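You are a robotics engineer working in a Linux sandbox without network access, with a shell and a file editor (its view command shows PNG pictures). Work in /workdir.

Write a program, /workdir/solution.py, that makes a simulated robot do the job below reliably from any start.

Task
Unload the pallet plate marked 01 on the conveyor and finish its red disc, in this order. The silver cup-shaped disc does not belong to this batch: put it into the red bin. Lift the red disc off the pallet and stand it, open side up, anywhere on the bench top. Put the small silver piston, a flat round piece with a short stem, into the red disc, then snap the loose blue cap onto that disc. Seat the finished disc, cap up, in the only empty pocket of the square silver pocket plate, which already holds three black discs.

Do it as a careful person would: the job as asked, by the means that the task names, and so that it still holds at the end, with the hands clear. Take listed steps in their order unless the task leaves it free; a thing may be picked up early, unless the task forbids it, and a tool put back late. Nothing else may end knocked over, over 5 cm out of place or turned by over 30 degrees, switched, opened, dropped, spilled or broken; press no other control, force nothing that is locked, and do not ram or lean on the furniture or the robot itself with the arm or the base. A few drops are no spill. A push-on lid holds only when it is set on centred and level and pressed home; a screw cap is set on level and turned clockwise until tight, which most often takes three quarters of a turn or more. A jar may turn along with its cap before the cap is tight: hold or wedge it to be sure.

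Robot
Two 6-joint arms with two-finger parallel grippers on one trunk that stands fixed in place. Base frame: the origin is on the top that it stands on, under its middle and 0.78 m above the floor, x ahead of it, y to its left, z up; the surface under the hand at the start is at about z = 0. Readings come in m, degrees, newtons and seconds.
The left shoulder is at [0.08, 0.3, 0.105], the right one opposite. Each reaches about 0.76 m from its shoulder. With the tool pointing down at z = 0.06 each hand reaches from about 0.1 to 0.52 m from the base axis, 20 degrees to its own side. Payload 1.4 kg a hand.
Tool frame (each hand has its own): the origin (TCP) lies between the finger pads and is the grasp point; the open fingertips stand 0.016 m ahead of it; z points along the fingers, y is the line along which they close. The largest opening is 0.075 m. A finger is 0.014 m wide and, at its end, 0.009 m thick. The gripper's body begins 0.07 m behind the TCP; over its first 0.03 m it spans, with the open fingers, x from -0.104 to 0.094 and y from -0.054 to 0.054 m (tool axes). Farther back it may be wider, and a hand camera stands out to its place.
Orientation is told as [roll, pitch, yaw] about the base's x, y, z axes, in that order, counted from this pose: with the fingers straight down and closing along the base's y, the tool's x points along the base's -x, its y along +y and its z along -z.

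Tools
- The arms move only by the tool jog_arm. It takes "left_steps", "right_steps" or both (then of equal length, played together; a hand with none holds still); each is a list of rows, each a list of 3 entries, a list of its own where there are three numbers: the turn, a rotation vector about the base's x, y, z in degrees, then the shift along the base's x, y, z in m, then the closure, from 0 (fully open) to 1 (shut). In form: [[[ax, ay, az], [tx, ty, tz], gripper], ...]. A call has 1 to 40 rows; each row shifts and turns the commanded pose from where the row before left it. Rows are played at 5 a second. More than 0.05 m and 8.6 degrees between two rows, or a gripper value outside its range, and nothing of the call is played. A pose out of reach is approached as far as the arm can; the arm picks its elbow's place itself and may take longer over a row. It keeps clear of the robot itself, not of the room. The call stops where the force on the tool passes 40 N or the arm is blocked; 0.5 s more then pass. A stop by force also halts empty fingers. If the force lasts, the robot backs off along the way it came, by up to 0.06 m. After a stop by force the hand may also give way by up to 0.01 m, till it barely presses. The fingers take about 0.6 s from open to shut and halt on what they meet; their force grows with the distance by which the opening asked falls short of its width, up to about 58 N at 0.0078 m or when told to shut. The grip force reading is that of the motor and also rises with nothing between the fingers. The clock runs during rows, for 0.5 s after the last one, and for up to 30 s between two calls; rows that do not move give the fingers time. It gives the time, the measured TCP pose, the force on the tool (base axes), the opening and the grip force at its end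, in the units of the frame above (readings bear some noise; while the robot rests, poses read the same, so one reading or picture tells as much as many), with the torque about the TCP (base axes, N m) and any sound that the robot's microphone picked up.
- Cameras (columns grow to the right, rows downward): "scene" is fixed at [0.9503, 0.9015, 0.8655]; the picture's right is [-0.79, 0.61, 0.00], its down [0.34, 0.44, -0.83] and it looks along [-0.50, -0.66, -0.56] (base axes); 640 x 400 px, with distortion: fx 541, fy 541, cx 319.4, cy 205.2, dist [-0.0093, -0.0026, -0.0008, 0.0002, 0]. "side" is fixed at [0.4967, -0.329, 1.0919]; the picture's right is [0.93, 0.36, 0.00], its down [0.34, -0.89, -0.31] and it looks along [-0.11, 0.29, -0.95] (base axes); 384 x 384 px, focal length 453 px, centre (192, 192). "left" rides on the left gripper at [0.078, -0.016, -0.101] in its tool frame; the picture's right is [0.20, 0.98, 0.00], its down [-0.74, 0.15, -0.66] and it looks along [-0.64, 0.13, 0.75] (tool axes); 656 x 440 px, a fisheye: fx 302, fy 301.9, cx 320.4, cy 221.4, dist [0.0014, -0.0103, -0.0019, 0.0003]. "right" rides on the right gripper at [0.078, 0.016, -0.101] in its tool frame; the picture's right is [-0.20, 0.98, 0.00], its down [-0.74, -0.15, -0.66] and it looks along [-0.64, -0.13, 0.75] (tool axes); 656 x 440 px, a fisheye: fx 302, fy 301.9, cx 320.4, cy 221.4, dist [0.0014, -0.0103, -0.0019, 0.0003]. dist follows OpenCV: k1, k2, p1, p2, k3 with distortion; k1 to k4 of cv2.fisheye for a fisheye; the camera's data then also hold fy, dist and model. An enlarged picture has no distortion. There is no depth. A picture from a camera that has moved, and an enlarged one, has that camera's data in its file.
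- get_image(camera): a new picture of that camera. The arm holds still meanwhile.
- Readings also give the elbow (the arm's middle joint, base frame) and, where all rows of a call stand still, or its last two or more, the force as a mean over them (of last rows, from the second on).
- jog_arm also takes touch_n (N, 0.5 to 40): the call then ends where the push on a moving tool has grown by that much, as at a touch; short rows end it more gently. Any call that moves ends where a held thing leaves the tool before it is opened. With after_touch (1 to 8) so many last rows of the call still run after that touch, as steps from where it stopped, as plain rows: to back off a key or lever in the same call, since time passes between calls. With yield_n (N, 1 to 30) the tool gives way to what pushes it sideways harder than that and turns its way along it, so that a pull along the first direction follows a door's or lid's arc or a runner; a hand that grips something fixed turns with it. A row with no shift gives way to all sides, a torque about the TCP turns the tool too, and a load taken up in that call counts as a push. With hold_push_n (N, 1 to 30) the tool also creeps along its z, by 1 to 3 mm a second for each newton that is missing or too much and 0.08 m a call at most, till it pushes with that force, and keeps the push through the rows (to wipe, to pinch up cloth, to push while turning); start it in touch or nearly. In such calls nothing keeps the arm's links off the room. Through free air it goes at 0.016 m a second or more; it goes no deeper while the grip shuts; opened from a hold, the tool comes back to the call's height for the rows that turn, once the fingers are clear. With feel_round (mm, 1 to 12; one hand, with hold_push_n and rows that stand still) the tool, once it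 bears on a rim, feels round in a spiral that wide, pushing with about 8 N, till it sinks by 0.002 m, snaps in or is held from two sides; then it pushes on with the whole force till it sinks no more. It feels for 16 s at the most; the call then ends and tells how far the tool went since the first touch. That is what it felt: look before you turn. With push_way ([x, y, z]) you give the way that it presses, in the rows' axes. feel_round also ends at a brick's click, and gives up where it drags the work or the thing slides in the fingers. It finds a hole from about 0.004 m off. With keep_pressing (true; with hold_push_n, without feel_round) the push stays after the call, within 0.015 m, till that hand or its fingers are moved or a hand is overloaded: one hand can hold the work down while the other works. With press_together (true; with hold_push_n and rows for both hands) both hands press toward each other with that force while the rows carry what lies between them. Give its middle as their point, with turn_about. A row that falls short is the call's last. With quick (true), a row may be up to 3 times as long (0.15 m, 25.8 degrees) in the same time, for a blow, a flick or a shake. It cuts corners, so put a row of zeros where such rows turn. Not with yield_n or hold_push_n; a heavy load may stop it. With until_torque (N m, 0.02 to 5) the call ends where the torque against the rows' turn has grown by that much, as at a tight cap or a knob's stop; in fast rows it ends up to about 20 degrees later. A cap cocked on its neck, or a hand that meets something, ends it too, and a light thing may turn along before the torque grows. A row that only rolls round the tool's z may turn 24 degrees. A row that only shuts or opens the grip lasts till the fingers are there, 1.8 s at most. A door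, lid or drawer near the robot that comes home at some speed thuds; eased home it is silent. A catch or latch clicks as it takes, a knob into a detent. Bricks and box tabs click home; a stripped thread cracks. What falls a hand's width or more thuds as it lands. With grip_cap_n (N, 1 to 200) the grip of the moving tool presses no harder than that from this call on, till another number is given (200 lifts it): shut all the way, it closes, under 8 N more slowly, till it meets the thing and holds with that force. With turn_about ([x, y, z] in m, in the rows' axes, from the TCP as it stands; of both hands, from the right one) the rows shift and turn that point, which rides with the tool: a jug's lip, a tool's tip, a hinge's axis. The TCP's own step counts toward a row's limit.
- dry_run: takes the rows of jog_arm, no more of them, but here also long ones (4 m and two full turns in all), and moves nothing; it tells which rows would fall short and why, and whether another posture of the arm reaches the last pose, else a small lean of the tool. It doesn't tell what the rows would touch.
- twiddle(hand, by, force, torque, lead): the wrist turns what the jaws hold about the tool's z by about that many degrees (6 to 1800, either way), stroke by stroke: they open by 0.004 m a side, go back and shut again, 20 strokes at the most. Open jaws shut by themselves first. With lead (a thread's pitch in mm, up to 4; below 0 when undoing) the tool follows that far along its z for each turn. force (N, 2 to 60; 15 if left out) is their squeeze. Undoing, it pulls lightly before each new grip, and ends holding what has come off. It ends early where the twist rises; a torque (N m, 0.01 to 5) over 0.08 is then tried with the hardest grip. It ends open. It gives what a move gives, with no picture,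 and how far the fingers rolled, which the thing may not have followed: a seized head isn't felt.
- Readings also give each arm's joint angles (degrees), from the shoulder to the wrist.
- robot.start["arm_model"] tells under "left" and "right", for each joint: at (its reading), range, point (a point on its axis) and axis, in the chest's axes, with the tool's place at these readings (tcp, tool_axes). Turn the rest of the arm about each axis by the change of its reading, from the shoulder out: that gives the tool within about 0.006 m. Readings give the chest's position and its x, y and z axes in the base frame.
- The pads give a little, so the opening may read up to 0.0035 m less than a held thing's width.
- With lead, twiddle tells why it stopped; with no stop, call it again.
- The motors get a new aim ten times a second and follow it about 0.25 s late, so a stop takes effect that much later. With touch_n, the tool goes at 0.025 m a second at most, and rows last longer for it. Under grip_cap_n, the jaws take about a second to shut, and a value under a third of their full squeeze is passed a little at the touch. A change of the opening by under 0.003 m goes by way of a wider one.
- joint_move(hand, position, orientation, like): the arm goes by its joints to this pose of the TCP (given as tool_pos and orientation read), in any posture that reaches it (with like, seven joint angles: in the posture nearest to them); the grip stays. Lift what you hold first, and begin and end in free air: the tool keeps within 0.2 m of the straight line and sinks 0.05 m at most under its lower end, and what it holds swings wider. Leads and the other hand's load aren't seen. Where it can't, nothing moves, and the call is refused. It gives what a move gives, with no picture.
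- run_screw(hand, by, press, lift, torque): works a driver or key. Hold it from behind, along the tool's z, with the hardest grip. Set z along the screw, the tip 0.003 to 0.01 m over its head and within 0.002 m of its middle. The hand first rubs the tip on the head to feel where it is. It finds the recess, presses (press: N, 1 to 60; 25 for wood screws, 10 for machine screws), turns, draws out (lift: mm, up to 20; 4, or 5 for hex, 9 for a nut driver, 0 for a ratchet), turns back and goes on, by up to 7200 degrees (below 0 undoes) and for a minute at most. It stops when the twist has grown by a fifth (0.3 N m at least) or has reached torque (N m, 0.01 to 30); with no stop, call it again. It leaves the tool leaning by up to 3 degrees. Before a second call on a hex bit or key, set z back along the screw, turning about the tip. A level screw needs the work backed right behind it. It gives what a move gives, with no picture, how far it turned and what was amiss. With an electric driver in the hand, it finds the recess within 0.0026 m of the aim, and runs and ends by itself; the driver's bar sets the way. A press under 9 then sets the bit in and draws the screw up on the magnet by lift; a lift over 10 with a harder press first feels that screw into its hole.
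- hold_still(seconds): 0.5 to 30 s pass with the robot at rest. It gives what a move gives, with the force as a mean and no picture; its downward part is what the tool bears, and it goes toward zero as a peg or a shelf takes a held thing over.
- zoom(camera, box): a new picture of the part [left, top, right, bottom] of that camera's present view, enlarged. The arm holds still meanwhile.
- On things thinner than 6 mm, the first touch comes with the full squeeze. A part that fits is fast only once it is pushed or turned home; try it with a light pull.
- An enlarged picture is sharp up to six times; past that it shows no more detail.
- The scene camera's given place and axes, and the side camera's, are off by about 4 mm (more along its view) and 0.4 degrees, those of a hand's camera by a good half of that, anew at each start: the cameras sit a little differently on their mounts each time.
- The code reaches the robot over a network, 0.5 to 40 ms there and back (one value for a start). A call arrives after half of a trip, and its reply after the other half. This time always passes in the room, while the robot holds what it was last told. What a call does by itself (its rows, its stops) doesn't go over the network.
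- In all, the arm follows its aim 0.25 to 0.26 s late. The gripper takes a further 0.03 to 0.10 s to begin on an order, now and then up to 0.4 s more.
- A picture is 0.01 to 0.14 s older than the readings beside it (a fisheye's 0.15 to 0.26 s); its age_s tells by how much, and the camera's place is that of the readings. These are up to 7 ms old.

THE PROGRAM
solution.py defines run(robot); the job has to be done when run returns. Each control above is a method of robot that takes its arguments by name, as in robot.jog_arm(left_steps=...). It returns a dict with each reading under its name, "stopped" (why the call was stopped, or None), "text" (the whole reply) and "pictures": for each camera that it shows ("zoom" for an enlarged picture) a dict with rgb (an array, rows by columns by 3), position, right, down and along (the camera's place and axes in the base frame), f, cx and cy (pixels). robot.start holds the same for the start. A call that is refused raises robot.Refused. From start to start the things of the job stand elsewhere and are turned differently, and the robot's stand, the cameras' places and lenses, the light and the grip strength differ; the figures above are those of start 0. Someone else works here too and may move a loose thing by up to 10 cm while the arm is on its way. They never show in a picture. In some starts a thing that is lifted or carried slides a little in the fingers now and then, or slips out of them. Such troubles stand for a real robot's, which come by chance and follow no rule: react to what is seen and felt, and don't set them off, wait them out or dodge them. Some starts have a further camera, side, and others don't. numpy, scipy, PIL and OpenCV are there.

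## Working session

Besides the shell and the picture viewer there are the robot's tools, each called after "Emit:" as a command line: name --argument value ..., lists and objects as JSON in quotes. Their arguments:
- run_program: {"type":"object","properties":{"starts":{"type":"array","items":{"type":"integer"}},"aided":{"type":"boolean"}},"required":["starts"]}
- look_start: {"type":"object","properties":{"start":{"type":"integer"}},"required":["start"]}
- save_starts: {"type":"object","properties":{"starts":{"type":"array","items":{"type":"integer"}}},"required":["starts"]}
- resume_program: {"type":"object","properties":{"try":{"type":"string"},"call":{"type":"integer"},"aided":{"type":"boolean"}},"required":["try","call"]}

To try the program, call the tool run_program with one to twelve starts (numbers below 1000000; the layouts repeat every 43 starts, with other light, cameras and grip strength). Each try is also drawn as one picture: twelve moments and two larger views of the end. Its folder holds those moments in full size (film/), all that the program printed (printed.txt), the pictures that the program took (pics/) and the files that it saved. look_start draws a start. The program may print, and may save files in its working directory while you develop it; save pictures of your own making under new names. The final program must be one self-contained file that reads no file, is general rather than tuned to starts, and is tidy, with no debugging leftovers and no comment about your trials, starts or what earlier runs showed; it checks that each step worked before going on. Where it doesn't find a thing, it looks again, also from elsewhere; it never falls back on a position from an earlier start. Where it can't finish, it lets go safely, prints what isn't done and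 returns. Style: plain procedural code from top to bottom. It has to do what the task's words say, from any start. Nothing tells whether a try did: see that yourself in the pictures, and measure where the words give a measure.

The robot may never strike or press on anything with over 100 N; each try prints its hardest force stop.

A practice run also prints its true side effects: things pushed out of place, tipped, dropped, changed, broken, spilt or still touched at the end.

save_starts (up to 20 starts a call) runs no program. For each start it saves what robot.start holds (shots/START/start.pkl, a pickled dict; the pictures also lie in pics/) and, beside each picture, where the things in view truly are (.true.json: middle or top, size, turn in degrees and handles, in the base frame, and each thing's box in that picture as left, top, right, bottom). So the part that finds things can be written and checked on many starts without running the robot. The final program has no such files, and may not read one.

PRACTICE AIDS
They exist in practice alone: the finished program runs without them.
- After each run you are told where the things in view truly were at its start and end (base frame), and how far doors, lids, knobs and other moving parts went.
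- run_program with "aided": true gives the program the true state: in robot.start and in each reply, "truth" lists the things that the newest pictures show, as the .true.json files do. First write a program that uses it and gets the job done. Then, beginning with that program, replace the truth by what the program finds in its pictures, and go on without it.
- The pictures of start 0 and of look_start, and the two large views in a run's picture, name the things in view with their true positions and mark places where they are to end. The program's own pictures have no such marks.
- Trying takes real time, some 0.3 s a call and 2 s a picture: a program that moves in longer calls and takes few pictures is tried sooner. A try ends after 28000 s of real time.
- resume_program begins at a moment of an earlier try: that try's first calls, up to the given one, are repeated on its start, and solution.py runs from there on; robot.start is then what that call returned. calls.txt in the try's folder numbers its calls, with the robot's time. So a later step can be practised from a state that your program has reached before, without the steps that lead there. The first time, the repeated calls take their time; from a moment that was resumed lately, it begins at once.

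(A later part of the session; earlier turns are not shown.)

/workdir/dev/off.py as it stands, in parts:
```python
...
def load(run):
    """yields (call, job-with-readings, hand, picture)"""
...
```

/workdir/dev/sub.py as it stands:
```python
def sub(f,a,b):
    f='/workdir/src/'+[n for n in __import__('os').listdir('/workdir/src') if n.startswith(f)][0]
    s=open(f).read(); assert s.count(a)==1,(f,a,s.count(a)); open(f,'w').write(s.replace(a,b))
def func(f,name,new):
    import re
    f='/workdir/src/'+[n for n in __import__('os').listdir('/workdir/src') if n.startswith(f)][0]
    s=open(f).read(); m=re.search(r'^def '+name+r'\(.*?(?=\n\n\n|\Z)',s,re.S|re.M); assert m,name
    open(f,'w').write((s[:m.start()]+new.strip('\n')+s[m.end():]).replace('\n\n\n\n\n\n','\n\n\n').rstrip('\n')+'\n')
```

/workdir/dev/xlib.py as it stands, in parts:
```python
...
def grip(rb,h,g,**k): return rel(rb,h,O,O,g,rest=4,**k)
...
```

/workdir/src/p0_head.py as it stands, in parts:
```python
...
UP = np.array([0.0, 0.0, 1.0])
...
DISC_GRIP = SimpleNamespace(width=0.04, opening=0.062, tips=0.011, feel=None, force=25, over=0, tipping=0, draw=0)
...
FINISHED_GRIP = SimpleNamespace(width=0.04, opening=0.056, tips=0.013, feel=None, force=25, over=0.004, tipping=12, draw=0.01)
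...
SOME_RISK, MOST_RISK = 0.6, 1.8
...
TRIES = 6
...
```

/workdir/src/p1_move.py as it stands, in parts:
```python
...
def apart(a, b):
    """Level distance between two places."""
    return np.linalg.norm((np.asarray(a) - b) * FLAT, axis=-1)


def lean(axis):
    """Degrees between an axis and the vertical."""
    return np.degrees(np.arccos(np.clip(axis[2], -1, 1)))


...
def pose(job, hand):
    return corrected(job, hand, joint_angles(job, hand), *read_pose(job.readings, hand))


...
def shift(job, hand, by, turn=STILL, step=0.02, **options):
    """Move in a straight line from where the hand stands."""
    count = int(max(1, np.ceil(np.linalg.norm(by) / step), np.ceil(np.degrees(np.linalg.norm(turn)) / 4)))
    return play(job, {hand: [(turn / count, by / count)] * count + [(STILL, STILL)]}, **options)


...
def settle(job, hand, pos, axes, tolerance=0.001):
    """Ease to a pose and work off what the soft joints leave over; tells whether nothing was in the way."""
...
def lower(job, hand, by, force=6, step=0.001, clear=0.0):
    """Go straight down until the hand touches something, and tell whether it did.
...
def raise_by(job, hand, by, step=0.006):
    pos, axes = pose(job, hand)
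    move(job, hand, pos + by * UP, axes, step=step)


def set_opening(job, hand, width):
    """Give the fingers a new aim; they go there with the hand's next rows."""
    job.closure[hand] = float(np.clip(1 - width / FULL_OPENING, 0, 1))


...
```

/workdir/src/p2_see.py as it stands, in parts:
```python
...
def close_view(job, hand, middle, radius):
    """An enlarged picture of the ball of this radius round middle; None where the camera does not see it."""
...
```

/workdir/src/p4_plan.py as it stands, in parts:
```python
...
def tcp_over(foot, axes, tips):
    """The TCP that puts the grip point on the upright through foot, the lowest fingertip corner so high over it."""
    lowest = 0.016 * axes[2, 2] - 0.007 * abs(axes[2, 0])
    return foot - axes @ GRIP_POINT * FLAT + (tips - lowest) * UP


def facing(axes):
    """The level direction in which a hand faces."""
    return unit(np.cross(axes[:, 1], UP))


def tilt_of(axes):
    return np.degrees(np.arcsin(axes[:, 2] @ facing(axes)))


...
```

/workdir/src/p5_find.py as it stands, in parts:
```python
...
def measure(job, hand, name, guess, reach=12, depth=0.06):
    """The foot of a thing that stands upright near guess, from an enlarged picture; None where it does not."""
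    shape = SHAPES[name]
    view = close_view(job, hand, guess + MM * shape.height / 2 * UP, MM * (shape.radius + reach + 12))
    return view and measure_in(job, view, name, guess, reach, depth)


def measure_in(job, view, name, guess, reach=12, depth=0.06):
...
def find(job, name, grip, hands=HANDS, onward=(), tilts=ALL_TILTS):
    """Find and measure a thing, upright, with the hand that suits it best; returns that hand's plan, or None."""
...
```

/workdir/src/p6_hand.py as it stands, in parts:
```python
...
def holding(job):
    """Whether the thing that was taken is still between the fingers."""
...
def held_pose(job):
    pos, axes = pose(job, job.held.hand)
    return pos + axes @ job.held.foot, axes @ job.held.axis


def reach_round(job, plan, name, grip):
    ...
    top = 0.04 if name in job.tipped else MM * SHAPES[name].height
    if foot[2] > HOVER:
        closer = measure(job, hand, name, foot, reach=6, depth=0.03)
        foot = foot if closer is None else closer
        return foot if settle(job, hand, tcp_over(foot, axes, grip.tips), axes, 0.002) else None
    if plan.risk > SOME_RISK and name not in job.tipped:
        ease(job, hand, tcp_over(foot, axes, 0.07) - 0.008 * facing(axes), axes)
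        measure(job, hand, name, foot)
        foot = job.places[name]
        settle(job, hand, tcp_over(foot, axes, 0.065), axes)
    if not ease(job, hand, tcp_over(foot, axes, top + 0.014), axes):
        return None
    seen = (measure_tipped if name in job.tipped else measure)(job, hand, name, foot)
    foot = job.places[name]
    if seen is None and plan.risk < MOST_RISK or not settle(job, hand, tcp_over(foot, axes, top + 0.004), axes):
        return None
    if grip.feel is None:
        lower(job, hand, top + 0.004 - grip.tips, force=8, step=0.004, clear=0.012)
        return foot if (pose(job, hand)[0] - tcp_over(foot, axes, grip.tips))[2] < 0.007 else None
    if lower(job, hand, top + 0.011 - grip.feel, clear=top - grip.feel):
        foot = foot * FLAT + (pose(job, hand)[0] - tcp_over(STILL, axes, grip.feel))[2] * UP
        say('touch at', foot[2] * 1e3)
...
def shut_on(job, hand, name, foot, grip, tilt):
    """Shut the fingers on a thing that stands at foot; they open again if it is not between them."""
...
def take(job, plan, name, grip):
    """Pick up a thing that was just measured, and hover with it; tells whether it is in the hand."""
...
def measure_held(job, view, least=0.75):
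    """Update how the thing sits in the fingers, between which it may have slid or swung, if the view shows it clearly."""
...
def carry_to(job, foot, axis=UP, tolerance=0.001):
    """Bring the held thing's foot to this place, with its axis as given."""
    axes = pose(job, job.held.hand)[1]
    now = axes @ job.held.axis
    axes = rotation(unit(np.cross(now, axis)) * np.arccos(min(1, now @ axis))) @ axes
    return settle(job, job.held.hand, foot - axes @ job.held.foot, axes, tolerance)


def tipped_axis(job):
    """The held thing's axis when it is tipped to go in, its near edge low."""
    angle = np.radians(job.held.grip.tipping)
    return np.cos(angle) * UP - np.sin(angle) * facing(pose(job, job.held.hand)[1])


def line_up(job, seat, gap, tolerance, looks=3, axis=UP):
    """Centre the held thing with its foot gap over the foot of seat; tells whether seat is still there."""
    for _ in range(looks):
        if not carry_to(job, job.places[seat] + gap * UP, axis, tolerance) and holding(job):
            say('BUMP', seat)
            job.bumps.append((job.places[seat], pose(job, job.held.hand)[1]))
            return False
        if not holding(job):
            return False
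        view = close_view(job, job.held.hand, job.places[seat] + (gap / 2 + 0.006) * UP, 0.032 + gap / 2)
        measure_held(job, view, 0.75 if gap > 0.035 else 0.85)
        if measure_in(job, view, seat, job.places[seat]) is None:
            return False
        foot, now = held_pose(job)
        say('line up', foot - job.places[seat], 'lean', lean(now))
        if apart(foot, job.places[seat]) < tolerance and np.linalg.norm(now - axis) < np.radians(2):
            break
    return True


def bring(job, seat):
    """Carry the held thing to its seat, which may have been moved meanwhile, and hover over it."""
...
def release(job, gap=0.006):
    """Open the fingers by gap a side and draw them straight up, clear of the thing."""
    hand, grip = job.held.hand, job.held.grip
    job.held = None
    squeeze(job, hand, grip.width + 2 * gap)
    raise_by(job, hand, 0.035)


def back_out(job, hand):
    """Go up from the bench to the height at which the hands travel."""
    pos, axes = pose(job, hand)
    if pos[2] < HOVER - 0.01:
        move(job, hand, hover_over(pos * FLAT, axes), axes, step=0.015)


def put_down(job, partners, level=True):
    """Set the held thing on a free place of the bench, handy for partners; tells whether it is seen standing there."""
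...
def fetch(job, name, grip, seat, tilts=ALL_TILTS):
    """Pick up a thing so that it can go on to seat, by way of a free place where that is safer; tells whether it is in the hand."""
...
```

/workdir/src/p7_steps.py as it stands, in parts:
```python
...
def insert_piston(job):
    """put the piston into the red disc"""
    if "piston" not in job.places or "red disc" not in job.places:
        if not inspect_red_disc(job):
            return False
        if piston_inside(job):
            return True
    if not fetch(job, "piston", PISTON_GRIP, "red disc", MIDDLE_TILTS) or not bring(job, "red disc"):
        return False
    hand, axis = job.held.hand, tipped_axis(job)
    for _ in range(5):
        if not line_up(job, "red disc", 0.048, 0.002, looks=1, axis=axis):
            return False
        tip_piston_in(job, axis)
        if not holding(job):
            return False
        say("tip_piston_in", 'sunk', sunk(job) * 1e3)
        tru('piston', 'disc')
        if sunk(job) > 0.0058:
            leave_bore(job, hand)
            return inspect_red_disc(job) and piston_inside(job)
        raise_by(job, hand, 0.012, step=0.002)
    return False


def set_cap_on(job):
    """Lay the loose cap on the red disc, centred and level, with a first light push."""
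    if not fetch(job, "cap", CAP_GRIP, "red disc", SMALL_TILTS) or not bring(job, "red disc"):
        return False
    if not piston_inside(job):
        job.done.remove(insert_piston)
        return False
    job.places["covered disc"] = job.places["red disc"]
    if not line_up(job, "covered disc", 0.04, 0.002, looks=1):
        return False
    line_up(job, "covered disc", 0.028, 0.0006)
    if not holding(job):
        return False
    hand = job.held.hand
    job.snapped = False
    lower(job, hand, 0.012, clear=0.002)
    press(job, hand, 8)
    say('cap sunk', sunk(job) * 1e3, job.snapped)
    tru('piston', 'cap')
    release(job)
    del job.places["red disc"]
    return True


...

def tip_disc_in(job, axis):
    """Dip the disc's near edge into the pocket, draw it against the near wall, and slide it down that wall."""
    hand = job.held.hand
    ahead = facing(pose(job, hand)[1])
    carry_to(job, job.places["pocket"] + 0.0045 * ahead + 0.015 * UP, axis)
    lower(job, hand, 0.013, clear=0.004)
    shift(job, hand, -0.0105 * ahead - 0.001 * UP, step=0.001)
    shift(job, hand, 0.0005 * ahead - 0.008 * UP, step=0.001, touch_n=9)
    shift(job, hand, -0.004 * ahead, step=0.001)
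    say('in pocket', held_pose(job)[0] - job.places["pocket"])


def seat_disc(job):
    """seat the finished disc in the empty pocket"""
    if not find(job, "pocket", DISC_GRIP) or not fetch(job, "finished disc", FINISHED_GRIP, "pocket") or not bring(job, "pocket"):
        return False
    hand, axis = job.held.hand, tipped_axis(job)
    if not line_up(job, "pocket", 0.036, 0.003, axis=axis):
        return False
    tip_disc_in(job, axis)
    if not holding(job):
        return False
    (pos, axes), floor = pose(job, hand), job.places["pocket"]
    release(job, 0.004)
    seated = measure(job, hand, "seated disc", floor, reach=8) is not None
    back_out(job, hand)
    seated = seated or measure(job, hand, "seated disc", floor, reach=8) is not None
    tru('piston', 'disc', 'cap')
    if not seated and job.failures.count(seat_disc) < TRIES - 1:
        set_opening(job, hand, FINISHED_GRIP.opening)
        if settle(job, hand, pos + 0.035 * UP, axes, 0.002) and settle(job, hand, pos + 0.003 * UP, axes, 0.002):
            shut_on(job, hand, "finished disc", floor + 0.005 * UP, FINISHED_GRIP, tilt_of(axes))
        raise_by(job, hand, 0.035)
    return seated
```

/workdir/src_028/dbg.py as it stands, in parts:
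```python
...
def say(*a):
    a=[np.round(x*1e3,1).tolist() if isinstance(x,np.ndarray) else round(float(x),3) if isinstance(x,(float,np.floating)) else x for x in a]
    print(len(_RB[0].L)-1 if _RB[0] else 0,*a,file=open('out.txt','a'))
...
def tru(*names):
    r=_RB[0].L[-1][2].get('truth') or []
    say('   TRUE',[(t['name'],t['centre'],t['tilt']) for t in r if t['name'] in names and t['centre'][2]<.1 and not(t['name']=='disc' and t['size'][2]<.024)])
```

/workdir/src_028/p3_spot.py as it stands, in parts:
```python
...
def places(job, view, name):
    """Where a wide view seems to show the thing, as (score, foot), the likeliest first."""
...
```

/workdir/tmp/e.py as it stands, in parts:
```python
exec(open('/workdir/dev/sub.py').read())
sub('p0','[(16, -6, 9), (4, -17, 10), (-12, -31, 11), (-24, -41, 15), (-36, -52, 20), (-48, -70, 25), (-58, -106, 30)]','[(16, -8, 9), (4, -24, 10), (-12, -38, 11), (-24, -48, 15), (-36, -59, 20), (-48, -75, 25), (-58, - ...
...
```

View /workdir/runs/039_start89/film.png

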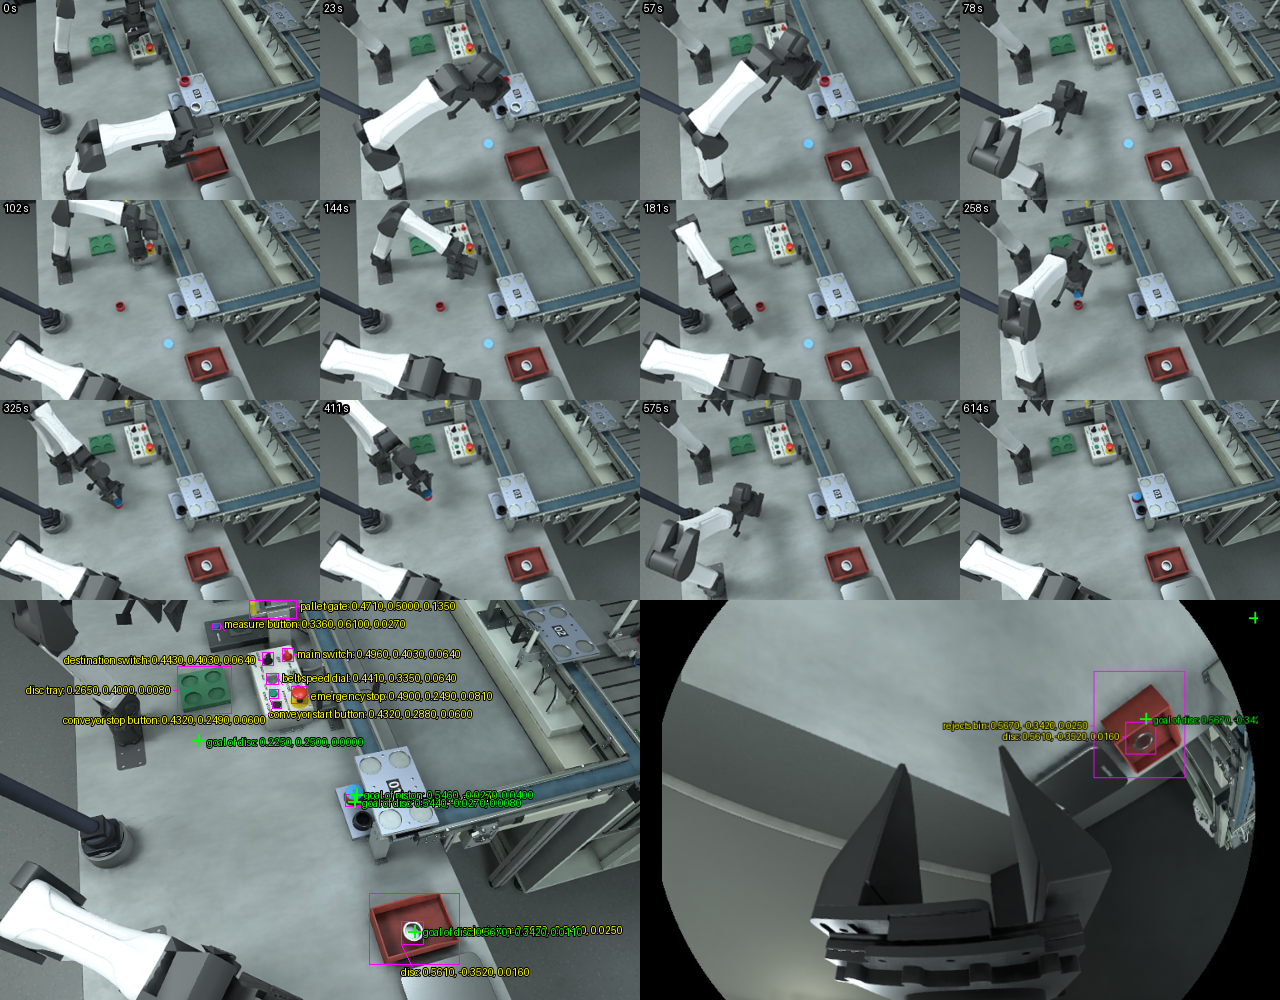

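```bash
cd /workdir && cat dev/off.py; cat dev/calls.py; python dev/calls.py 039_start89 376-385; python - <<'E'
import pickle
L,EX=pickle.load(open('runs/039_start89/log.pkl','rb'))
seen=set()
for i,(n,k,r) in enumerate(L):
    for t in r.get('truth') or []:
        key=(t['name'],round(t.get('centre',t.get('top'))[1],1))
        if key not in seen and any(w in t['name'] for w in ('pallet','plate','disc','conveyor')):
            seen.add(key); print(i,{a:b for a,b in t.items() if a not in('box','boxes')})
E
```

```text
import pickle,glob,json,os,time,sys
for _f in sorted(glob.glob('/workdir/src/p*.py')): exec(compile(open(_f).read(),_f,'exec'))
def say(*a): pass
def keep(*a,**k): pass
def truth(s):
    T={}
    for f in glob.glob(f'/workdir/shots/{s%43}/pics/*.true.json'):
        for t in json.load(open(f))['things']:
            p=np.array(t.get('centre',t.get('top'))); n=t['name']
            if n=='piston': T['piston']=p*FLAT
            if 'second pocket' in n: T['pocket']=p; T['cap']=p*FLAT+[-.097,-.193,0]
            if n=='rejects bin': T['bin']=p*FLAT; T['binyaw']=t['yaw']
            if n=='disc' and p[2]>.1: T.setdefault('d',[]).append(p*FLAT+.149*UP)
    d=sorted(T.pop('d'),key=lambda p:p[1]); T['silver']=d[0]; T['red']=d[-1]
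    return T
def load(run):
    """yields (call, job-with-readings, hand, picture)"""
    L=pickle.load(open(run+'/log.pkl','rb')); L,EX=L if isinstance(L,tuple) else (L,[]); files=sorted(glob.glob(run+'/pics/*.png')); st=dict(L[0][2]); st['pictures']=dict(st['pictures'])
    if 'arm_model' not in st: st=pickle.load(open(f"/workdir/shots/{int(run.split('start')[1])%43}/start.pkl",'rb'))
    else:
        for c in HANDS: st['pictures'][c]=dict(st['pictures'][c],rgb=cv2.imread(run+f'/pics/000_{c}.png')[:,:,::-1])
    job=new_job(SimpleNamespace(start=st)); files=[f for f in files if not os.path.basename(f).startswith('000_')]; out=[]; i=0
    for n,(name,k,r) in enumerate(L):
        if n==0: continue
        job.readings.update({a:b for a,b in r.items() if a.startswith(('left','right'))})
        if name in('get_image','zoom'):
            f=files[i]; i+=1
            if k['camera'] in HANDS:
                pic=dict(list(r['pictures'].values())[0],rgb=cv2.imread(f)[:,:,::-1].copy())
                v=make_view(job,k['camera'],pic); v.call=n; v.file=f; v.truth=r.get('truth'); out.append(v)
    return job,out,L,EX
def wide(v):
    v.slopes=slopes_of(v.rgb,1.1); v.bare=bare_bench(v); return v
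def tile(ims,cols,out,sc=1):
    ims=[cv2.resize(i,None,fx=sc,fy=sc,interpolation=cv2.INTER_AREA) if sc!=1 else i for i in ims]
    H=max(i.shape[0] for i in ims);W=max(i.shape[1] for i in ims)
    ims=[cv2.copyMakeBorder(i,0,H-i.shape[0],0,W-i.shape[1],0) for i in ims]
    while len(ims)%cols: ims.append(np.zeros_like(ims[0]))
    cv2.imwrite('/workdir/tmp/'+out,np.vstack([np.hstack(ims[i:i+cols]) for i in range(0,len(ims),cols)]))
def mm(v): return np.round(np.asarray(v)*1e3).astype(int).tolist()
def wide(v):
    v.slopes=slopes_of(v.rgb,1.1); v.bare=bare_bench(v); v.colour=channels(v.rgb,1.0); v.colour-=np.median(v.colour[(v.bare if v.bare.any() else v.usable)>0],0); return v
def show(*a,**k): pass
def tru(*a): pass
import sys,pickle,glob,numpy as np
L,EX=pickle.load(open(sorted(glob.glob('/workdir/runs/'+sys.argv[1]+'*'))[0]+'/log.pkl','rb'))
a,b=map(int,sys.argv[2].split('-'))
for c in range(a,b+1):
    n,k,r=L[c]
    if n!='jog_arm': print(c,n); continue
    for h in ('left','right'):
        if h+'_steps' in k:
            S=k[h+'_steps']; print(c,h[0],len(S),'by',(np.sum([s[1] for s in S],0)*1e3).round(1).tolist(),'turn %.0f'%np.linalg.norm(np.sum([s[0] for s in S],0)),'g%.1f'%(75*(1-S[-1][2])),{x:y for x,y in k.items() if 'steps' not in x and x!='turn_about'},(np.array(r[h+'_tool_pos'])*1e3).round(1).tolist(),r[h+'_orientation'],'F',r[h+'_force'],'w%.1f'%(1e3*r[h+'_gripper_width']),r[h+'_finger_force'],(r['stopped'] or '')[:18])
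376 r 7 by [38.3, 1.3, -35.3] turn 12 g0.0 {'touch_n': 14} [528.4, -22.0, 83.5] [7.0, -57.8, -6.9] F [-3.1, 0.2, 3.0] w38.6 23.2 
377 zoom
378 r 4 by [7.1, -0.9, -22.5] turn 0 g0.0 {'touch_n': 14} [530.1, -22.6, 83.1] [5.9, -58.8, -6.8] F [-5.6, -0.3, 0.4] w38.6 23.2 stopped in row 2 (
379 r 15 by [0.2, 0.2, -13.1] turn 0 g0.0 {'touch_n': 6} [529.7, -22.7, 83.2] [5.8, -58.6, -6.4] F [-6.5, -1.5, -0.1] w38.6 23.3 stopped in row 3 (
380 r 15 by [0.6, 0.3, -13.2] turn 0 g0.0 {'touch_n': 8} [530.0, -22.7, 83.3] [6.0, -58.8, -6.6] F [-5.7, -1.5, -0.2] w38.6 22.6 stopped in row 7 (
381 r 15 by [0.3, 0.3, -13.3] turn 0 g0.0 {'touch_n': 10} [531.0, -22.4, 83.7] [6.7, -59.4, -7.5] F [-2.2, 1.8, 0.6] w38.6 22.8 stopped in row 8 (
382 r 12 by [-10.5, 0.2, -1.0] turn 0 g0.0 {} [519.8, -22.6, 79.3] [6.2, -58.0, -6.5] F [3.5, 2.1, -1.1] w38.6 23.0 
383 r 10 by [0.5, -0.0, -8.0] turn 0 g0.0 {'touch_n': 9} [519.4, -23.3, 73.3] [6.1, -57.9, -6.4] F [-0.3, 0.3, 0.8] w38.6 22.8 
384 r 5 by [-4.0, 0.1, 0.0] turn 0 g0.0 {} [515.4, -22.5, 69.7] [5.8, -57.6, -6.0] F [2.9, 2.8, -1.5] w38.6 23.6 
385 r 5 by [0.0, 0.0, 0.0] turn 0 g48.0 {} [515.5, -22.3, 70.4] [5.8, -57.6, -6.0] F [1.0, 2.1, -1.0] w47.8 0.1 
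0 {'name': 'disc', 'centre': [0.564, -0.165, 0.161], 'size': [0.04, 0.04, 0.025], 'yaw': 0.0, 'tilt': 0, 'foot_top_z': [0.149, 0.174]}
0 {'name': 'disc', 'centre': [0.564, -0.039, 0.161], 'size': [0.04, 0.04, 0.025], 'yaw': 0.0, 'tilt': 0, 'foot_top_z': [0.149, 0.174]}
0 {'name': 'silver plate second pocket', 'top': [0.544, -0.027, 0.008], 'size': [0.044, 0.044], 'yaw': 0.0}
0 {'name': 'conveyor start button', 'centre': [0.432, 0.288, 0.06], 'handles': [[0.432, 0.288, 0.063]], 'moves': 'slides', 'axis': [0.0, 0.0, -1.0], 'now': -0.0, 'shut_open': [0.0, 0.004]}
0 {'name': 'conveyor stop button', 'centre': [0.432, 0.249, 0.06], 'handles': [[0.432, 0.249, 0.063]], 'moves': 'slides', 'axis': [0.0, 0.0, -1.0], 'now': -0.0, 'shut_open': [0.0, 0.004]}
0 {'name': 'disc tray', 'centre': [0.265, 0.4, 0.008], 'size': [0.124, 0.124, 0.015], 'yaw': 0.0, 'tilt': 0, 'foot_top_z': [0.0, 0.015]}
0 {'name': 'pallet gate', 'centre': [0.471, 0.5, 0.135], 'handles': [[0.436, 0.5, 0.154]], 'moves': 'slides', 'axis': [1.0, 0.0, 0.0], 'now': 0.0, 'shut_open': [0.0, 0.024]}
0 {'name': 'disc', 'centre': [0.544, -0.093, 0.019], 'size': [0.04, 0.04, 0.022], 'yaw': 0.0, 'tilt': 0, 'foot_top_z': [0.008, 0.031]}
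0 {'name': 'pallet plate', 'centre': [0.595, -0.102, 0.13], 'size': [0.115, 0.185, 0.044], 'yaw': 0.0, 'tilt': 0, 'foot_top_z': [0.108, 0.152]}
25 {'name': 'pocket plate', 'centre': [0.577, -0.06, 0.008], 'size': [0.132, 0.132, 0.015], 'yaw': 0.0, 'tilt': 0, 'foot_top_z': [0.0, 0.015]}
32 {'name': 'disc', 'centre': [0.599, -0.344, 0.077], 'size': [0.04, 0.04, 0.025], 'yaw': -21.0, 'tilt': 11, 'foot_top_z': [0.06, 0.094]}
39 {'name': 'disc', 'centre': [0.561, -0.352, 0.016], 'size': [0.04, 0.04, 0.025], 'yaw': -20.0, 'tilt': 0, 'foot_top_z': [0.003, 0.028]}
236 {'name': 'disc', 'centre': [0.255, 0.05, 0.089], 'size': [0.04, 0.04, 0.025], 'yaw': 23.0, 'tilt': 1, 'foot_top_z': [0.076, 0.102]}
```

```bash
cd /workdir && cp solution.py tmp/solution_039.py && cat dev/x13.py | head -40; cat > solution.py <<'E'
import numpy as np, cv2
def run(robot):
    r=robot.get_image(camera='scene'); p=r['pictures']['scene']
    q=np.array([0.535,-0.027,0.11])-p['position']
    u=p['cx']+p['f']*(q@p['right'])/(q@p['along']); v=p['cy']+p['f']*(q@p['down'])/(q@p['along'])
    robot.zoom(camera='scene',box=[int(u-55),int(v-55),int(u+55),int(v+55)])
    try: robot.get_image(camera='side')
    except Exception as e: print(e)
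    robot.get_image(camera='left')
    robot.get_image(camera='right')
E
```

```text
def run(robot):
    job = new_job(robot)
    search(job, ["red disc on the pallet", "piston", "pocket"], least=2)
    find_pallet(job)
    for _ in range(3):
        say('=====', 'insert')
        plan = find(job, "piston", PISTON_GRIP)
        if not plan: continue
        foot = job.places["piston"]
        say('rel', (foot - job.pallet.origin) @ job.pallet.axes)
        room = room_map(job, [(foot, CLEARED["piston"])])
        keep('room', room=room, foot=foot, pallet=job.pallet, plan=plan, offset=dict(job.offset))
        if take(job, plan, "piston", PISTON_GRIP):
            say("TAKEN"); close_view(job, plan.hand, held_pose(job)[0], .04); tru("piston"); say("down", put_down(job, ["pocket"])); tru("piston"); return
        free_hands(job)
```

Emit:
resume_program --try "039_start89" --call 381 --aided true

```text
start 89: the program ran to its end; ended at 599 s after 5 calls; force stops 0; side effects: pallet is still touched; piston was dropped, not set down; picture: runs/040_start89/film.png
truly, at the start (base frame, m): disc middle [0.564, -0.165, 0.161], turned 0.0 degrees; rejects bin middle [0.567, -0.34, 0.025], turned 0.0 degrees; disc middle [0.564, -0.039, 0.161], turned 0.0 degrees; work bench top [0.225, 0.25, 0.0], turned 0.0 degrees; piston middle [0.414, 0.201, 0.008], turned 81.0 degrees; silver plate second pocket top [0.544, -0.027, 0.008], turned 0.0 degrees; conveyor start button middle [0.432, 0.288, 0.06], slid to -0.0 (shut 0.0, open 0.004); belt speed dial middle [0.441, 0.335, 0.064], turned to 0.0 degrees (shut -45.0, open 45.0); conveyor stop button middle [0.432, 0.249, 0.06], slid to -0.0 (shut 0.0, open 0.004); emergency stop middle [0.49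, 0.249, 0.081], slid to 0.0 (shut 0.0, open 0.008); destination switch middle [0.443, 0.403, 0.064], turned to -45.0 degrees (shut -45.0, open 45.0); cap middle [0.447, -0.22, 0.004], turned 0.0 degrees; disc tray middle [0.265, 0.4, 0.008], turned 0.0 degrees; pallet gate middle [0.471, 0.5, 0.135], slid to 0.0 (shut 0.0, open 0.024); disc middle [0.544, -0.093, 0.019], turned 0.0 degrees; pallet plate middle [0.595, -0.102, 0.13], turned 0.0 degrees
truly, at the end (base frame, m): disc middle [0.56, -0.352, 0.016], turned -20.0 degrees; rejects bin middle [0.567, -0.341, 0.025], turned 0.0 degrees; disc middle [0.212, 0.05, 0.02], turned 123.0 degrees; work bench top [0.225, 0.25, 0.0], turned 0.0 degrees; piston middle [0.255, 0.02, 0.008], turned 51.0 degrees; silver plate second pocket top [0.544, -0.027, 0.008], turned 0.0 degrees; pocket plate middle [0.577, -0.06, 0.008], turned 0.0 degrees; disc middle [0.544, -0.093, 0.019], turned 0.0 degrees; cap middle [0.61, -0.027, 0.031], turned 0.0 degrees; disc middle [0.61, -0.027, 0.019], turned 0.0 degrees; disc middle [0.61, -0.093, 0.019], turned 0.0 degrees; pallet plate middle [0.594, -0.103, 0.13], turned -5.0 degrees; disc tray middle [0.265, 0.4, 0.008], turned 0.0 degrees; destination switch middle [0.443, 0.403, 0.064], turned to -45.0 degrees (shut -45.0, open 45.0); measure button middle [0.336, 0.61, 0.027], slid to -0.0 (shut 0.0, open 0.004); pallet gate middle [0.471, 0.5, 0.135], slid to 0.0 (shut 0.0, open 0.024)
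truly, parts that move: conveyor start button slides from 0 (shut) to 4 (open) mm: -0 at the start, -0 to -0 on the way, -0 at the end; belt speed dial turns from -45 (shut) to 45 (open) degrees: 0 at the start, 0 to 0 on the way, 0 at the end; conveyor stop button slides from 0 (shut) to 4 (open) mm: -0 at the start, -0 to -0 on the way, -0 at the end; emergency stop slides from 0 (shut) to 8 (open) mm: 0 at the start, 0 to 0 on the way, 0 at the end; destination switch turns from -45 (shut) to 45 (open) degrees: -45 at the start, -45 to -45 on the way, -45 at the end; pallet gate slides from 0 (shut) to 24 (open) mm: 0 at the start, 0 to 0 on the way, 0 at the end; measure button slides from 0 (shut) to 4 (open) mm: -0 at the start, -0 to -0 on the way, -0 at the end; press ram slides from 0 (shut) to 66 (open) mm: 0 at the start, 0 to 0 on the way, 0 at the end
```

```bash
cd /workdir && ls runs/040_start89/pics | tail -8; python - <<'E'
import cv2,glob,numpy as np
f=sorted(glob.glob('runs/040_start89/pics/*.png'))[-5:]
ims=[cv2.imread(x) for x in f]; print([(x,i.shape) for x,i in zip(f,ims)])
ims=[cv2.resize(i,(int(i.shape[1]*480/i.shape[0]),480)) for i in ims]
a=np.hstack(ims[:3]); b=np.hstack(ims[3:]); W=max(a.shape[1],b.shape[1])
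cv2.imwrite('tmp/a.png',np.vstack([cv2.copyMakeBorder(x,0,0,0,W-x.shape[1],0) for x in (a,b)]))
E
```

```text
433_zoom.json
433_zoom.png
434_side.json
434_side.png
435_left.json
435_left.png
436_right.json
436_right.png
[('runs/040_start89/pics/432_scene.png', (400, 640, 3)), ('runs/040_start89/pics/433_zoom.png', (397, 640, 3)), ('runs/040_start89/pics/434_side.png', (384, 384, 3)), ('runs/040_start89/pics/435_left.png', (440, 656, 3)), ('runs/040_start89/pics/436_right.png', (440, 656, 3))]
```

View /workdir/tmp/a.png

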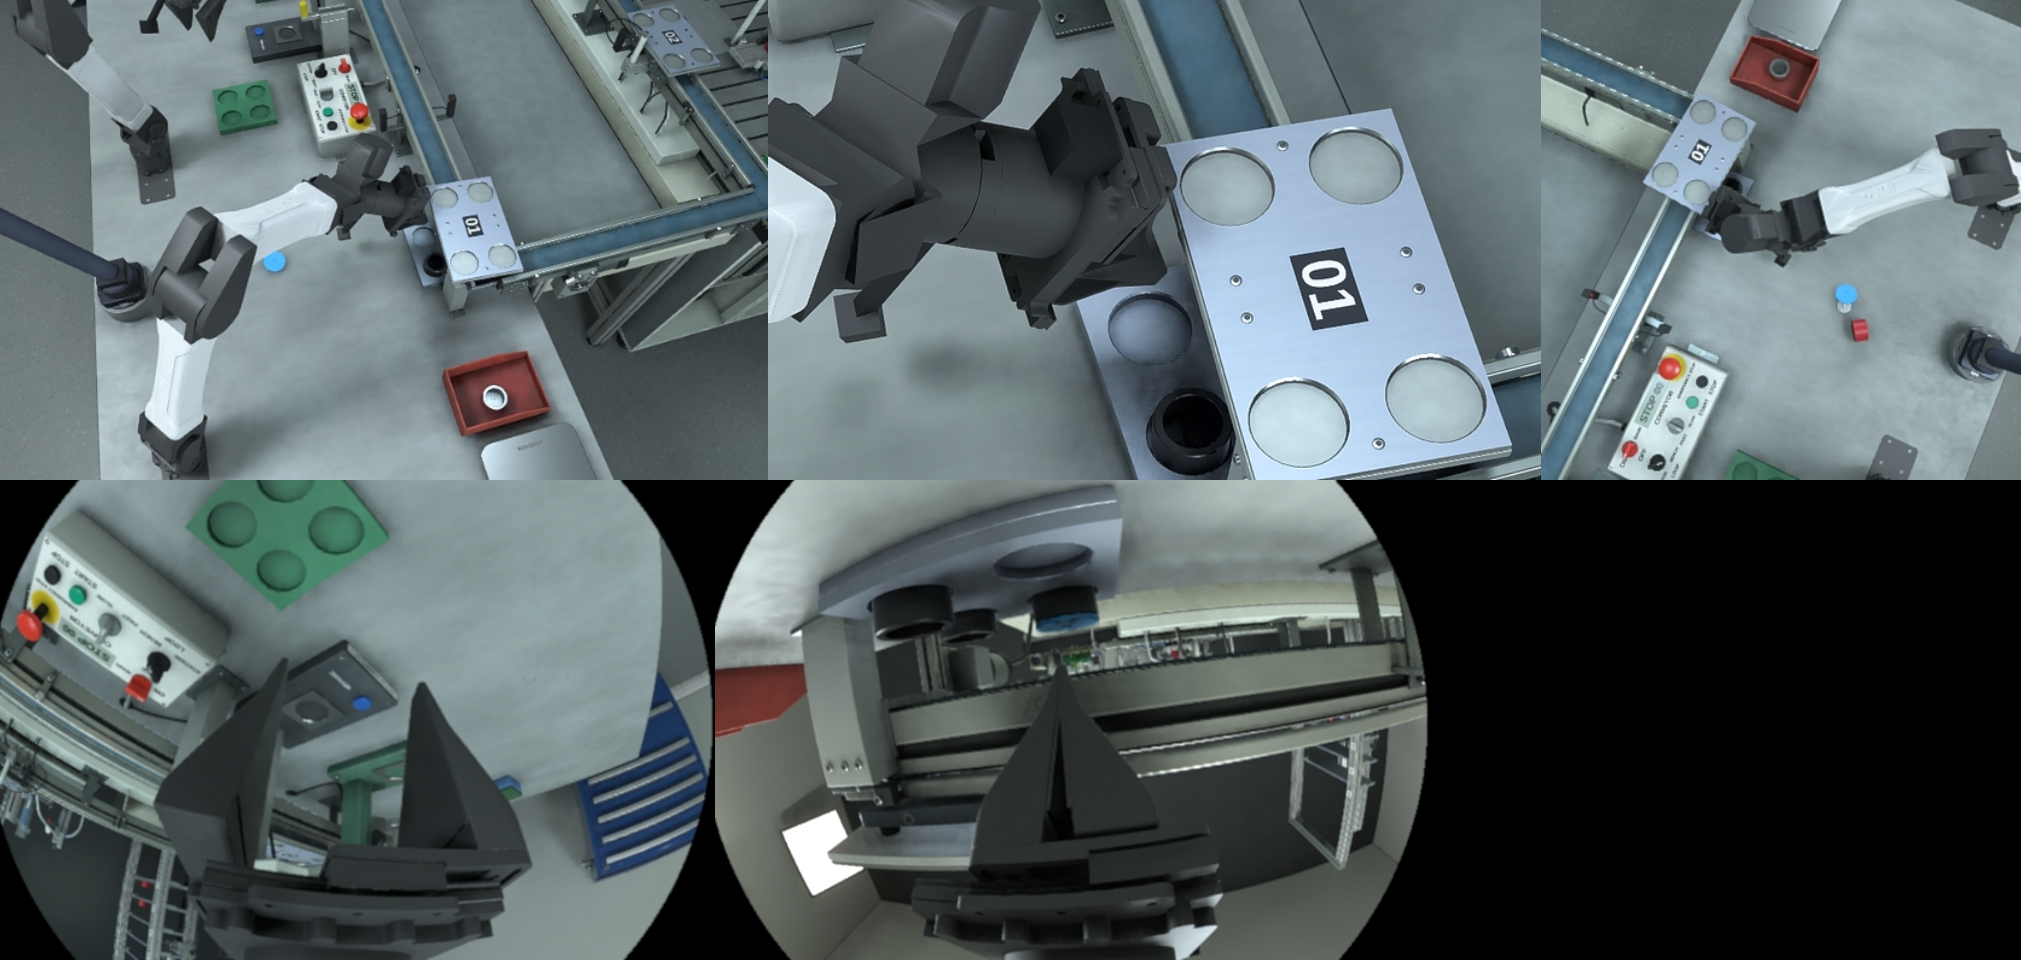

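```bash
cd /workdir && cp tmp/solution_039.py solution.py; python - <<'E'
import glob,pickle,re,numpy as np,os
n=0
for d in sorted(glob.glob('runs/0[23]*_start*')):
    f=d+'/out.txt'
    if not os.path.exists(f): continue
    T=open(f).read().split('\n'); n+=1
    if not any('LOST' in l or 'left the' in l for l in T): continue
    try: L,EX=pickle.load(open(d+'/log.pkl','rb'))
    except Exception: continue
    for l in T:
        if 'LOST' in l:
            c=int(l.split()[0])
            # first call with the finger width changed
            info=''
            for j in range(c,max(c-12,0),-1):
                t=L[j][2].get('text') or ''
                s=L[j][2].get('stopped') or ''
                if 'held' in s or 'left the' in s or 'slip' in s or 'lost' in s:
                    h='left' if 'left_steps' in L[j][1] else 'right'
                    info=f"{j} pos {np.round(np.array(L[j][2][h+'_tool_pos'])*1e3).tolist()} {s[:50]}"
            print(d[5:],l[:40],info, 'ND' if 'Not done' in open(d+'/printed.txt').read() else '')
print(n)
E
```

```text
020_start28 57 LOST red disc 0.0 56 pos [307.0, 178.0, 118.0] stopped in row 11 (left hand): the held thing left ND
020_start3 40 LOST silver disc 0.0 37 pos [514.0, -341.0, 117.0] stopped in row 20 (right hand): the held thing lef ND
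022_start28 31 LOST silver disc 0.014 31 pos [505.0, -37.0, 220.0] stopped in row 6 (right hand): the held thing left ND
024_start20 33 LOST silver disc 0.011 33 pos [514.0, -95.0, 206.0] stopped in row 6 (right hand): the held thing left ND
024_start20 79 LOST red disc 0.009 79 pos [321.0, -119.0, 104.0] stopped in row 7 (right hand): the held thing left ND
024_start3 55 LOST red disc 0.01 55 pos [250.0, -35.0, 116.0] stopped in row 16 (right hand): the held thing lef ND
026_start32 57 LOST red disc 0.0 56 pos [246.0, 85.0, 124.0] stopped in row 15 (left hand): the held thing left 
028_start20 204 LOST piston 0.0 203 pos [283.0, 400.0, 137.0] stopped in row 10 (left hand): the held thing left ND
028_start39 296 LOST piston 0.0  ND
029_start20 147 LOST piston 0.0 145 pos [398.0, -138.0, 45.0] stopped in row 5 (left hand): the held thing left  
030_start20 36 LOST red disc 0.009 36 pos [220.0, -94.0, 100.0] stopped in row 26 (left hand): the held thing left 
032_start20 32 LOST red disc 0.0 31 pos [262.0, 115.0, 114.0] stopped in row 13 (left hand): the held thing left 
033_start11 34 LOST silver disc 0.0 31 pos [342.0, -218.0, 127.0] stopped in row 10 (right hand): the held thing lef 
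033_start16 58 LOST red disc 0.0 57 pos [358.0, -81.0, 153.0] stopped in row 9 (right hand): the held thing left ND
034_start16 90 LOST piston 0.0 89 pos [337.0, 275.0, 125.0] stopped in row 8 (left hand): the held thing left  
034_start19 195 LOST finished disc 0.0 194 pos [224.0, -22.0, 61.0] stopped in row 7 (right hand): the held thing left 
034_start19 224 LOST finished disc 0.014 222 pos [350.0, 1.0, 108.0] stopped in row 6 (right hand): the held thing left 
034_start23 60 LOST red disc 0.0 59 pos [309.0, 172.0, 120.0] stopped in row 11 (left hand): the held thing left 
034_start29 93 LOST piston 0.0 90 pos [275.0, -39.0, 126.0] stopped in row 10 (right hand): the held thing lef 
035_start35 48 LOST silver disc 0.0 45 pos [371.0, -218.0, 142.0] stopped in row 8 (right hand): the held thing left 
035_start37 196 LOST finished disc 0.0 195 pos [114.0, -91.0, 58.0] stopped in row 6 (right hand): the held thing left 
035_start39 65 LOST red disc 0.0 64 pos [246.0, 135.0, 110.0] stopped in row 13 (left hand): the held thing left 
039_start64 213 LOST finished disc 0.0 211 pos [332.0, 32.0, 107.0] stopped in row 4 (right hand): the held thing left 
96
```

```bash
cd /workdir && python - <<'E'
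exec(open('/workdir/dev/sub.py').read())
# 1. short grip, hover along the tipped axis
sub('p6','''    foot = job.places[name]
    if seen is None and plan.risk < MOST_RISK or not settle(job, hand, tcp_over(foot, axes, top + 0.004), axes):
        return None
''','''    foot = job.places[name]
    # A hand that leans far forward has to reach under something, and gains room by a grip short of a disc's middle.
    short = 0.0045 * facing(axes) * (plan.tilt > 40 and grip.feel is None)
    if seen is None and plan.risk < MOST_RISK or not settle(job, hand, tcp_over(foot - short, axes, top + 0.004), axes):
        return None
''')
func('p6','line_up','''
def line_up(job, seat, gap, tolerance, looks=3, axis=UP):
    """Bring the held thing's foot to the foot of seat plus the vector gap; tells whether seat is still there."""
    for _ in range(looks):
        if not carry_to(job, job.places[seat] + gap, axis, tolerance) and holding(job):
            say('BUMP', seat)
            job.bumps.append((job.places[seat], pose(job, job.held.hand)[1]))
            return False
        if not holding(job):
            return False
        view = close_view(job, job.held.hand, job.places[seat] + gap / 2 + 0.006 * UP, 0.032 + gap[2] / 2)
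        measure_held(job, view, 0.75 if gap[2] > 0.034 else 0.85)
        if measure_in(job, view, seat, job.places[seat]) is None:
            return False
        foot, now = held_pose(job)
        say('line up', foot - job.places[seat], 'lean', lean(now))
        if apart(foot, job.places[seat] + gap) < tolerance and np.linalg.norm(now - axis) < np.radians(2):
            break
    return True
''')
sub('p7','"red disc", 0.048, 0.002','"red disc", 0.048 * UP, 0.002')
sub('p7','"covered disc", 0.04, 0.002','"covered disc", 0.04 * UP, 0.002')
sub('p7','"covered disc", 0.028, 0.0006','"covered disc", 0.028 * UP, 0.0006')
func('p7','tip_disc_in','''
def tip_disc_in(job, axis):
    """Dip the disc's near edge into the pocket, draw it against the near wall, and slide it down that wall."""
    hand = job.held.hand
    ahead = facing(pose(job, hand)[1])
    for beyond in (0.0045, 0.001):
        if carry_to(job, job.places["pocket"] + beyond * ahead + 0.015 * UP, axis) or not holding(job):
            break
    if not holding(job):
        return
    lower(job, hand, 0.011, clear=0.004)
    shift(job, hand, -(beyond + 0.006) * ahead + 0.0005 * UP, step=0.001)
    shift(job, hand, 0.0005 * ahead - 0.01 * UP, step=0.001, touch_n=9)
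    shift(job, hand, -0.004 * ahead, step=0.001)
    say('in pocket', held_pose(job)[0] - job.places["pocket"], beyond * 1e3)
''')
func('p7','seat_disc','''
def clear_plate(job):
    """Find the finished disc after it has slipped, and set it on the bench if it has come down on the pocket plate."""
    plan = find(job, "finished disc", FINISHED_GRIP)
    if plan and job.places["finished disc"][2] > 0.005:
        return take(job, plan, "finished disc", FINISHED_GRIP) and put_down(job, ["pocket"])
    return plan


def seat_disc(job):
    """seat the finished disc in the empty pocket"""
    if "finished disc" not in job.places and not clear_plate(job):
        return False
    if not find(job, "pocket", DISC_GRIP) or not fetch(job, "finished disc", FINISHED_GRIP, "pocket") or not bring(job, "pocket"):
        return False
    hand, axis = job.held.hand, tipped_axis(job)
    if not line_up(job, "pocket", 0.037 * axis, 0.003, axis=axis):
        return False
    tip_disc_in(job, axis)
    (pos, axes), floor = pose(job, hand), job.places["pocket"]
    if not holding(job) or held_pose(job)[0][2] > floor[2] + 0.011:
        job.bumps.append((floor, axes))
        return False
    release(job, 0.004)
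    seated = measure(job, hand, "seated disc", floor, reach=8) is not None
    back_out(job, hand)
    seated = seated or measure(job, hand, "seated disc", floor, reach=8) is not None
    tru('piston', 'disc', 'cap')
    if not seated and job.failures.count(seat_disc) < TRIES - 1:
        set_opening(job, hand, FINISHED_GRIP.opening)
        if settle(job, hand, pos + 0.035 * UP, axes, 0.002) and settle(job, hand, pos + 0.003 * UP, axes, 0.002):
            shut_on(job, hand, "finished disc", floor + 0.005 * UP, FINISHED_GRIP, tilt_of(axes))
        raise_by(job, hand, 0.035)
    return seated
''')
E
grep -n "pocket" src/p5_find.py; sed -n '/===== seat_disc/,$p' runs/039_start64/out.txt | cut -c1-190 | sed -n 28,75p
```

```text
17:    flat = form in ("pocket", "piston from above")
27:    if name == "pocket":
47:    if name == "pocket":
203    fit r seated disc 0.789 [358.3, 50.2, 12.3] ax [-6.5, -3.2] d [2.9, 1.3, 4.0] err [11, 0, 5] 12
203    seated 0.495 0.942 -11.023 7.318
205    fit r seated disc 1.0 [358.9, 51.6, 12.8] ax [-7.8, -8.0] d [3.4, 2.7, 4.6] err [12, 2, 6] 12
205    TRUE [('disc', [0.408, -0.305, 0.016], 0), ('disc', [0.347, 0.05, 0.024], 12), ('piston', [0.347, 0.049, 0.024], 12), ('cap', [0.346, 0.048, 0.036], 12), ('cap', [0.413, 0.049, 0.031]
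209 gripped finished disc 0.039 [9.7, -0.0, 26.6]
211       # stopped in row 4 (right hand): the held thing left the tool; the commanded pose is now the measured one
212 spot [180.0, -76.0, 0.0]
213 LOST finished disc 0.0
213 ===== seat_disc
214 plan right 15 [0] 0.104 0.104 
216 confirm right pocket [355.4, 48.9, 8.2] [(0.59, [356.0, 46.0, 8.0])]
217    fit r pocket 0.558 [354.5, 44.2, 13.1] ax [1.3, -0.2] d [-1.5, -2.2, 5.1] err [8, -5, 5] None
218    fit r pocket 0.558 [355.6, 45.3, 11.1] ax [0.4, 0.0] d [0.1, -3.6, 2.8] err [9, -4, 3] None
220 confirm left pocket None [(0.63, [343.0, 45.0, 8.0]), (0.62, [528.0, 397.0, 8.0]), (0.59, [603.0, 417.0, 8.0])]
221    fit l pocket 0.758 [341.8, 46.3, 11.7] ax [0.3, 0.6] d [-1.5, 1.5, 3.7] err [-5, -3, 4] None
221    empty [-0.15, -0.02, 0.02]
221      -> [343.9, 45.0, 9.3] offset [0.0, 0.3, 0.0, 0.4, -0.0, 0.1, 0.0]
224 plan left 15 [0] 0.078 0.078 
226 confirm left pocket [343.9, 45.0, 9.3] [(0.7, [342.0, 47.0, 8.0])]
227    fit l pocket 0.632 [341.6, 47.1, 11.3] ax [-0.0, 2.8] d [-0.5, 0.1, 3.3] err [-5, -2, 3] None
227    empty [-0.19, 0.01, 0.02]
227      -> [342.8, 46.3, 8.8] offset [0.0, 0.3, 0.0, 0.4, -0.0, 0.1, 0.0]
228 plan left 15 [0] 0.154 0.154 
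230 confirm left finished disc None [(0.76, [357.0, 19.0, 12.0])]
231    fit l finished disc 0.99 [347.6, 21.7, 18.5] ax [0.8, 0.6] d [-9.3, 2.7, 6.6] err [-4, -3, 4] 0
231      -> [342.4, 21.1, 7.8] offset [0.0, 1.6, 0.0, 0.5, -0.0, -0.5, -0.3]
234 plan left 15 [0, 0] 0.194 0.118 
236 confirm left finished disc [342.4, 21.1, 7.8] [(0.66, [342.0, 26.0, 16.0])]
237    fit l finished disc 0.935 [345.3, 24.2, 6.5] ax [2.2, -0.5] d [3.1, -1.3, -9.9] err [-7, -1, -8] 0
237      -> [355.0, 17.9, 0.6] offset [0.0, 3.2, 0.0, -0.3, -1.6, -0.1, -0.6]
239 plan left 35 [0, 0] 0.301 0.105 
242    fit l finished disc 0.913 [352.4, 20.3, 4.1] ax [0.8, -0.0] d [-2.5, 2.4, 3.6] err [0, -5, -11] 0
242      -> [352.2, 21.5, 1.0] offset [0.0, 3.5, 0.0, -0.0, -1.8, -0.1, -1.2]
247 gripped finished disc 0.039 [11.6, -0.0, 28.1]
250 plan left 35 [0] 0.196 0.076 
252 confirm left pocket [342.8, 46.3, 8.8] [(0.66, [339.0, 51.0, 8.0])]
253    fit l pocket 0.979 [348.5, 44.9, -2.8] ax [0.4, -0.5] d [9.1, -6.0, -10.8] err [1, -4, -11] None
253    empty [-0.18, 0.0, 0.0]
253      -> [342.5, 49.0, 4.3] offset [0.0, 3.5, 0.0, -0.0, -1.8, -0.1, -1.2]
255    fit l held finished disc 0.913 [343.1, 48.5, 31.8] ax [-8.8, 8.3] d [-0.9, 0.5, -9.5] err [2, -5, -4] 13
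255    fit l pocket 0.958 [345.6, 46.8, -2.3] ax [0.7, -0.9] d [3.2, -2.3, -6.6] err [-1, -2, -10] None
255    empty [-0.34, -0.0, 0.01]
255      -> [338.4, 51.9, 3.0] offset [0.0, 3.5, 0.0, -0.0, -1.8, -0.1, -1.2]
255 line up [4.8, -2.9, 28.7] lean 12.273
257    fit l held finished disc 0.896 [339.4, 50.4, 39.4] ax [-9.3, 8.3] d [-0.1, -0.0, 0.0] err [1, -6, -4] 13
257    fit l pocket 0.947 [345.2, 46.0, -0.9] ax [0.5, -0.8] d [6.8, -5.9, -3.8] err [-2, -3, -9] None
257    empty [-0.3, 0.0, 0.0]
257      -> [339.1, 50.4, 3.8] offset [0.0, 3.5, 0.0, -0.0, -1.8, -0.1, -1.2]
```

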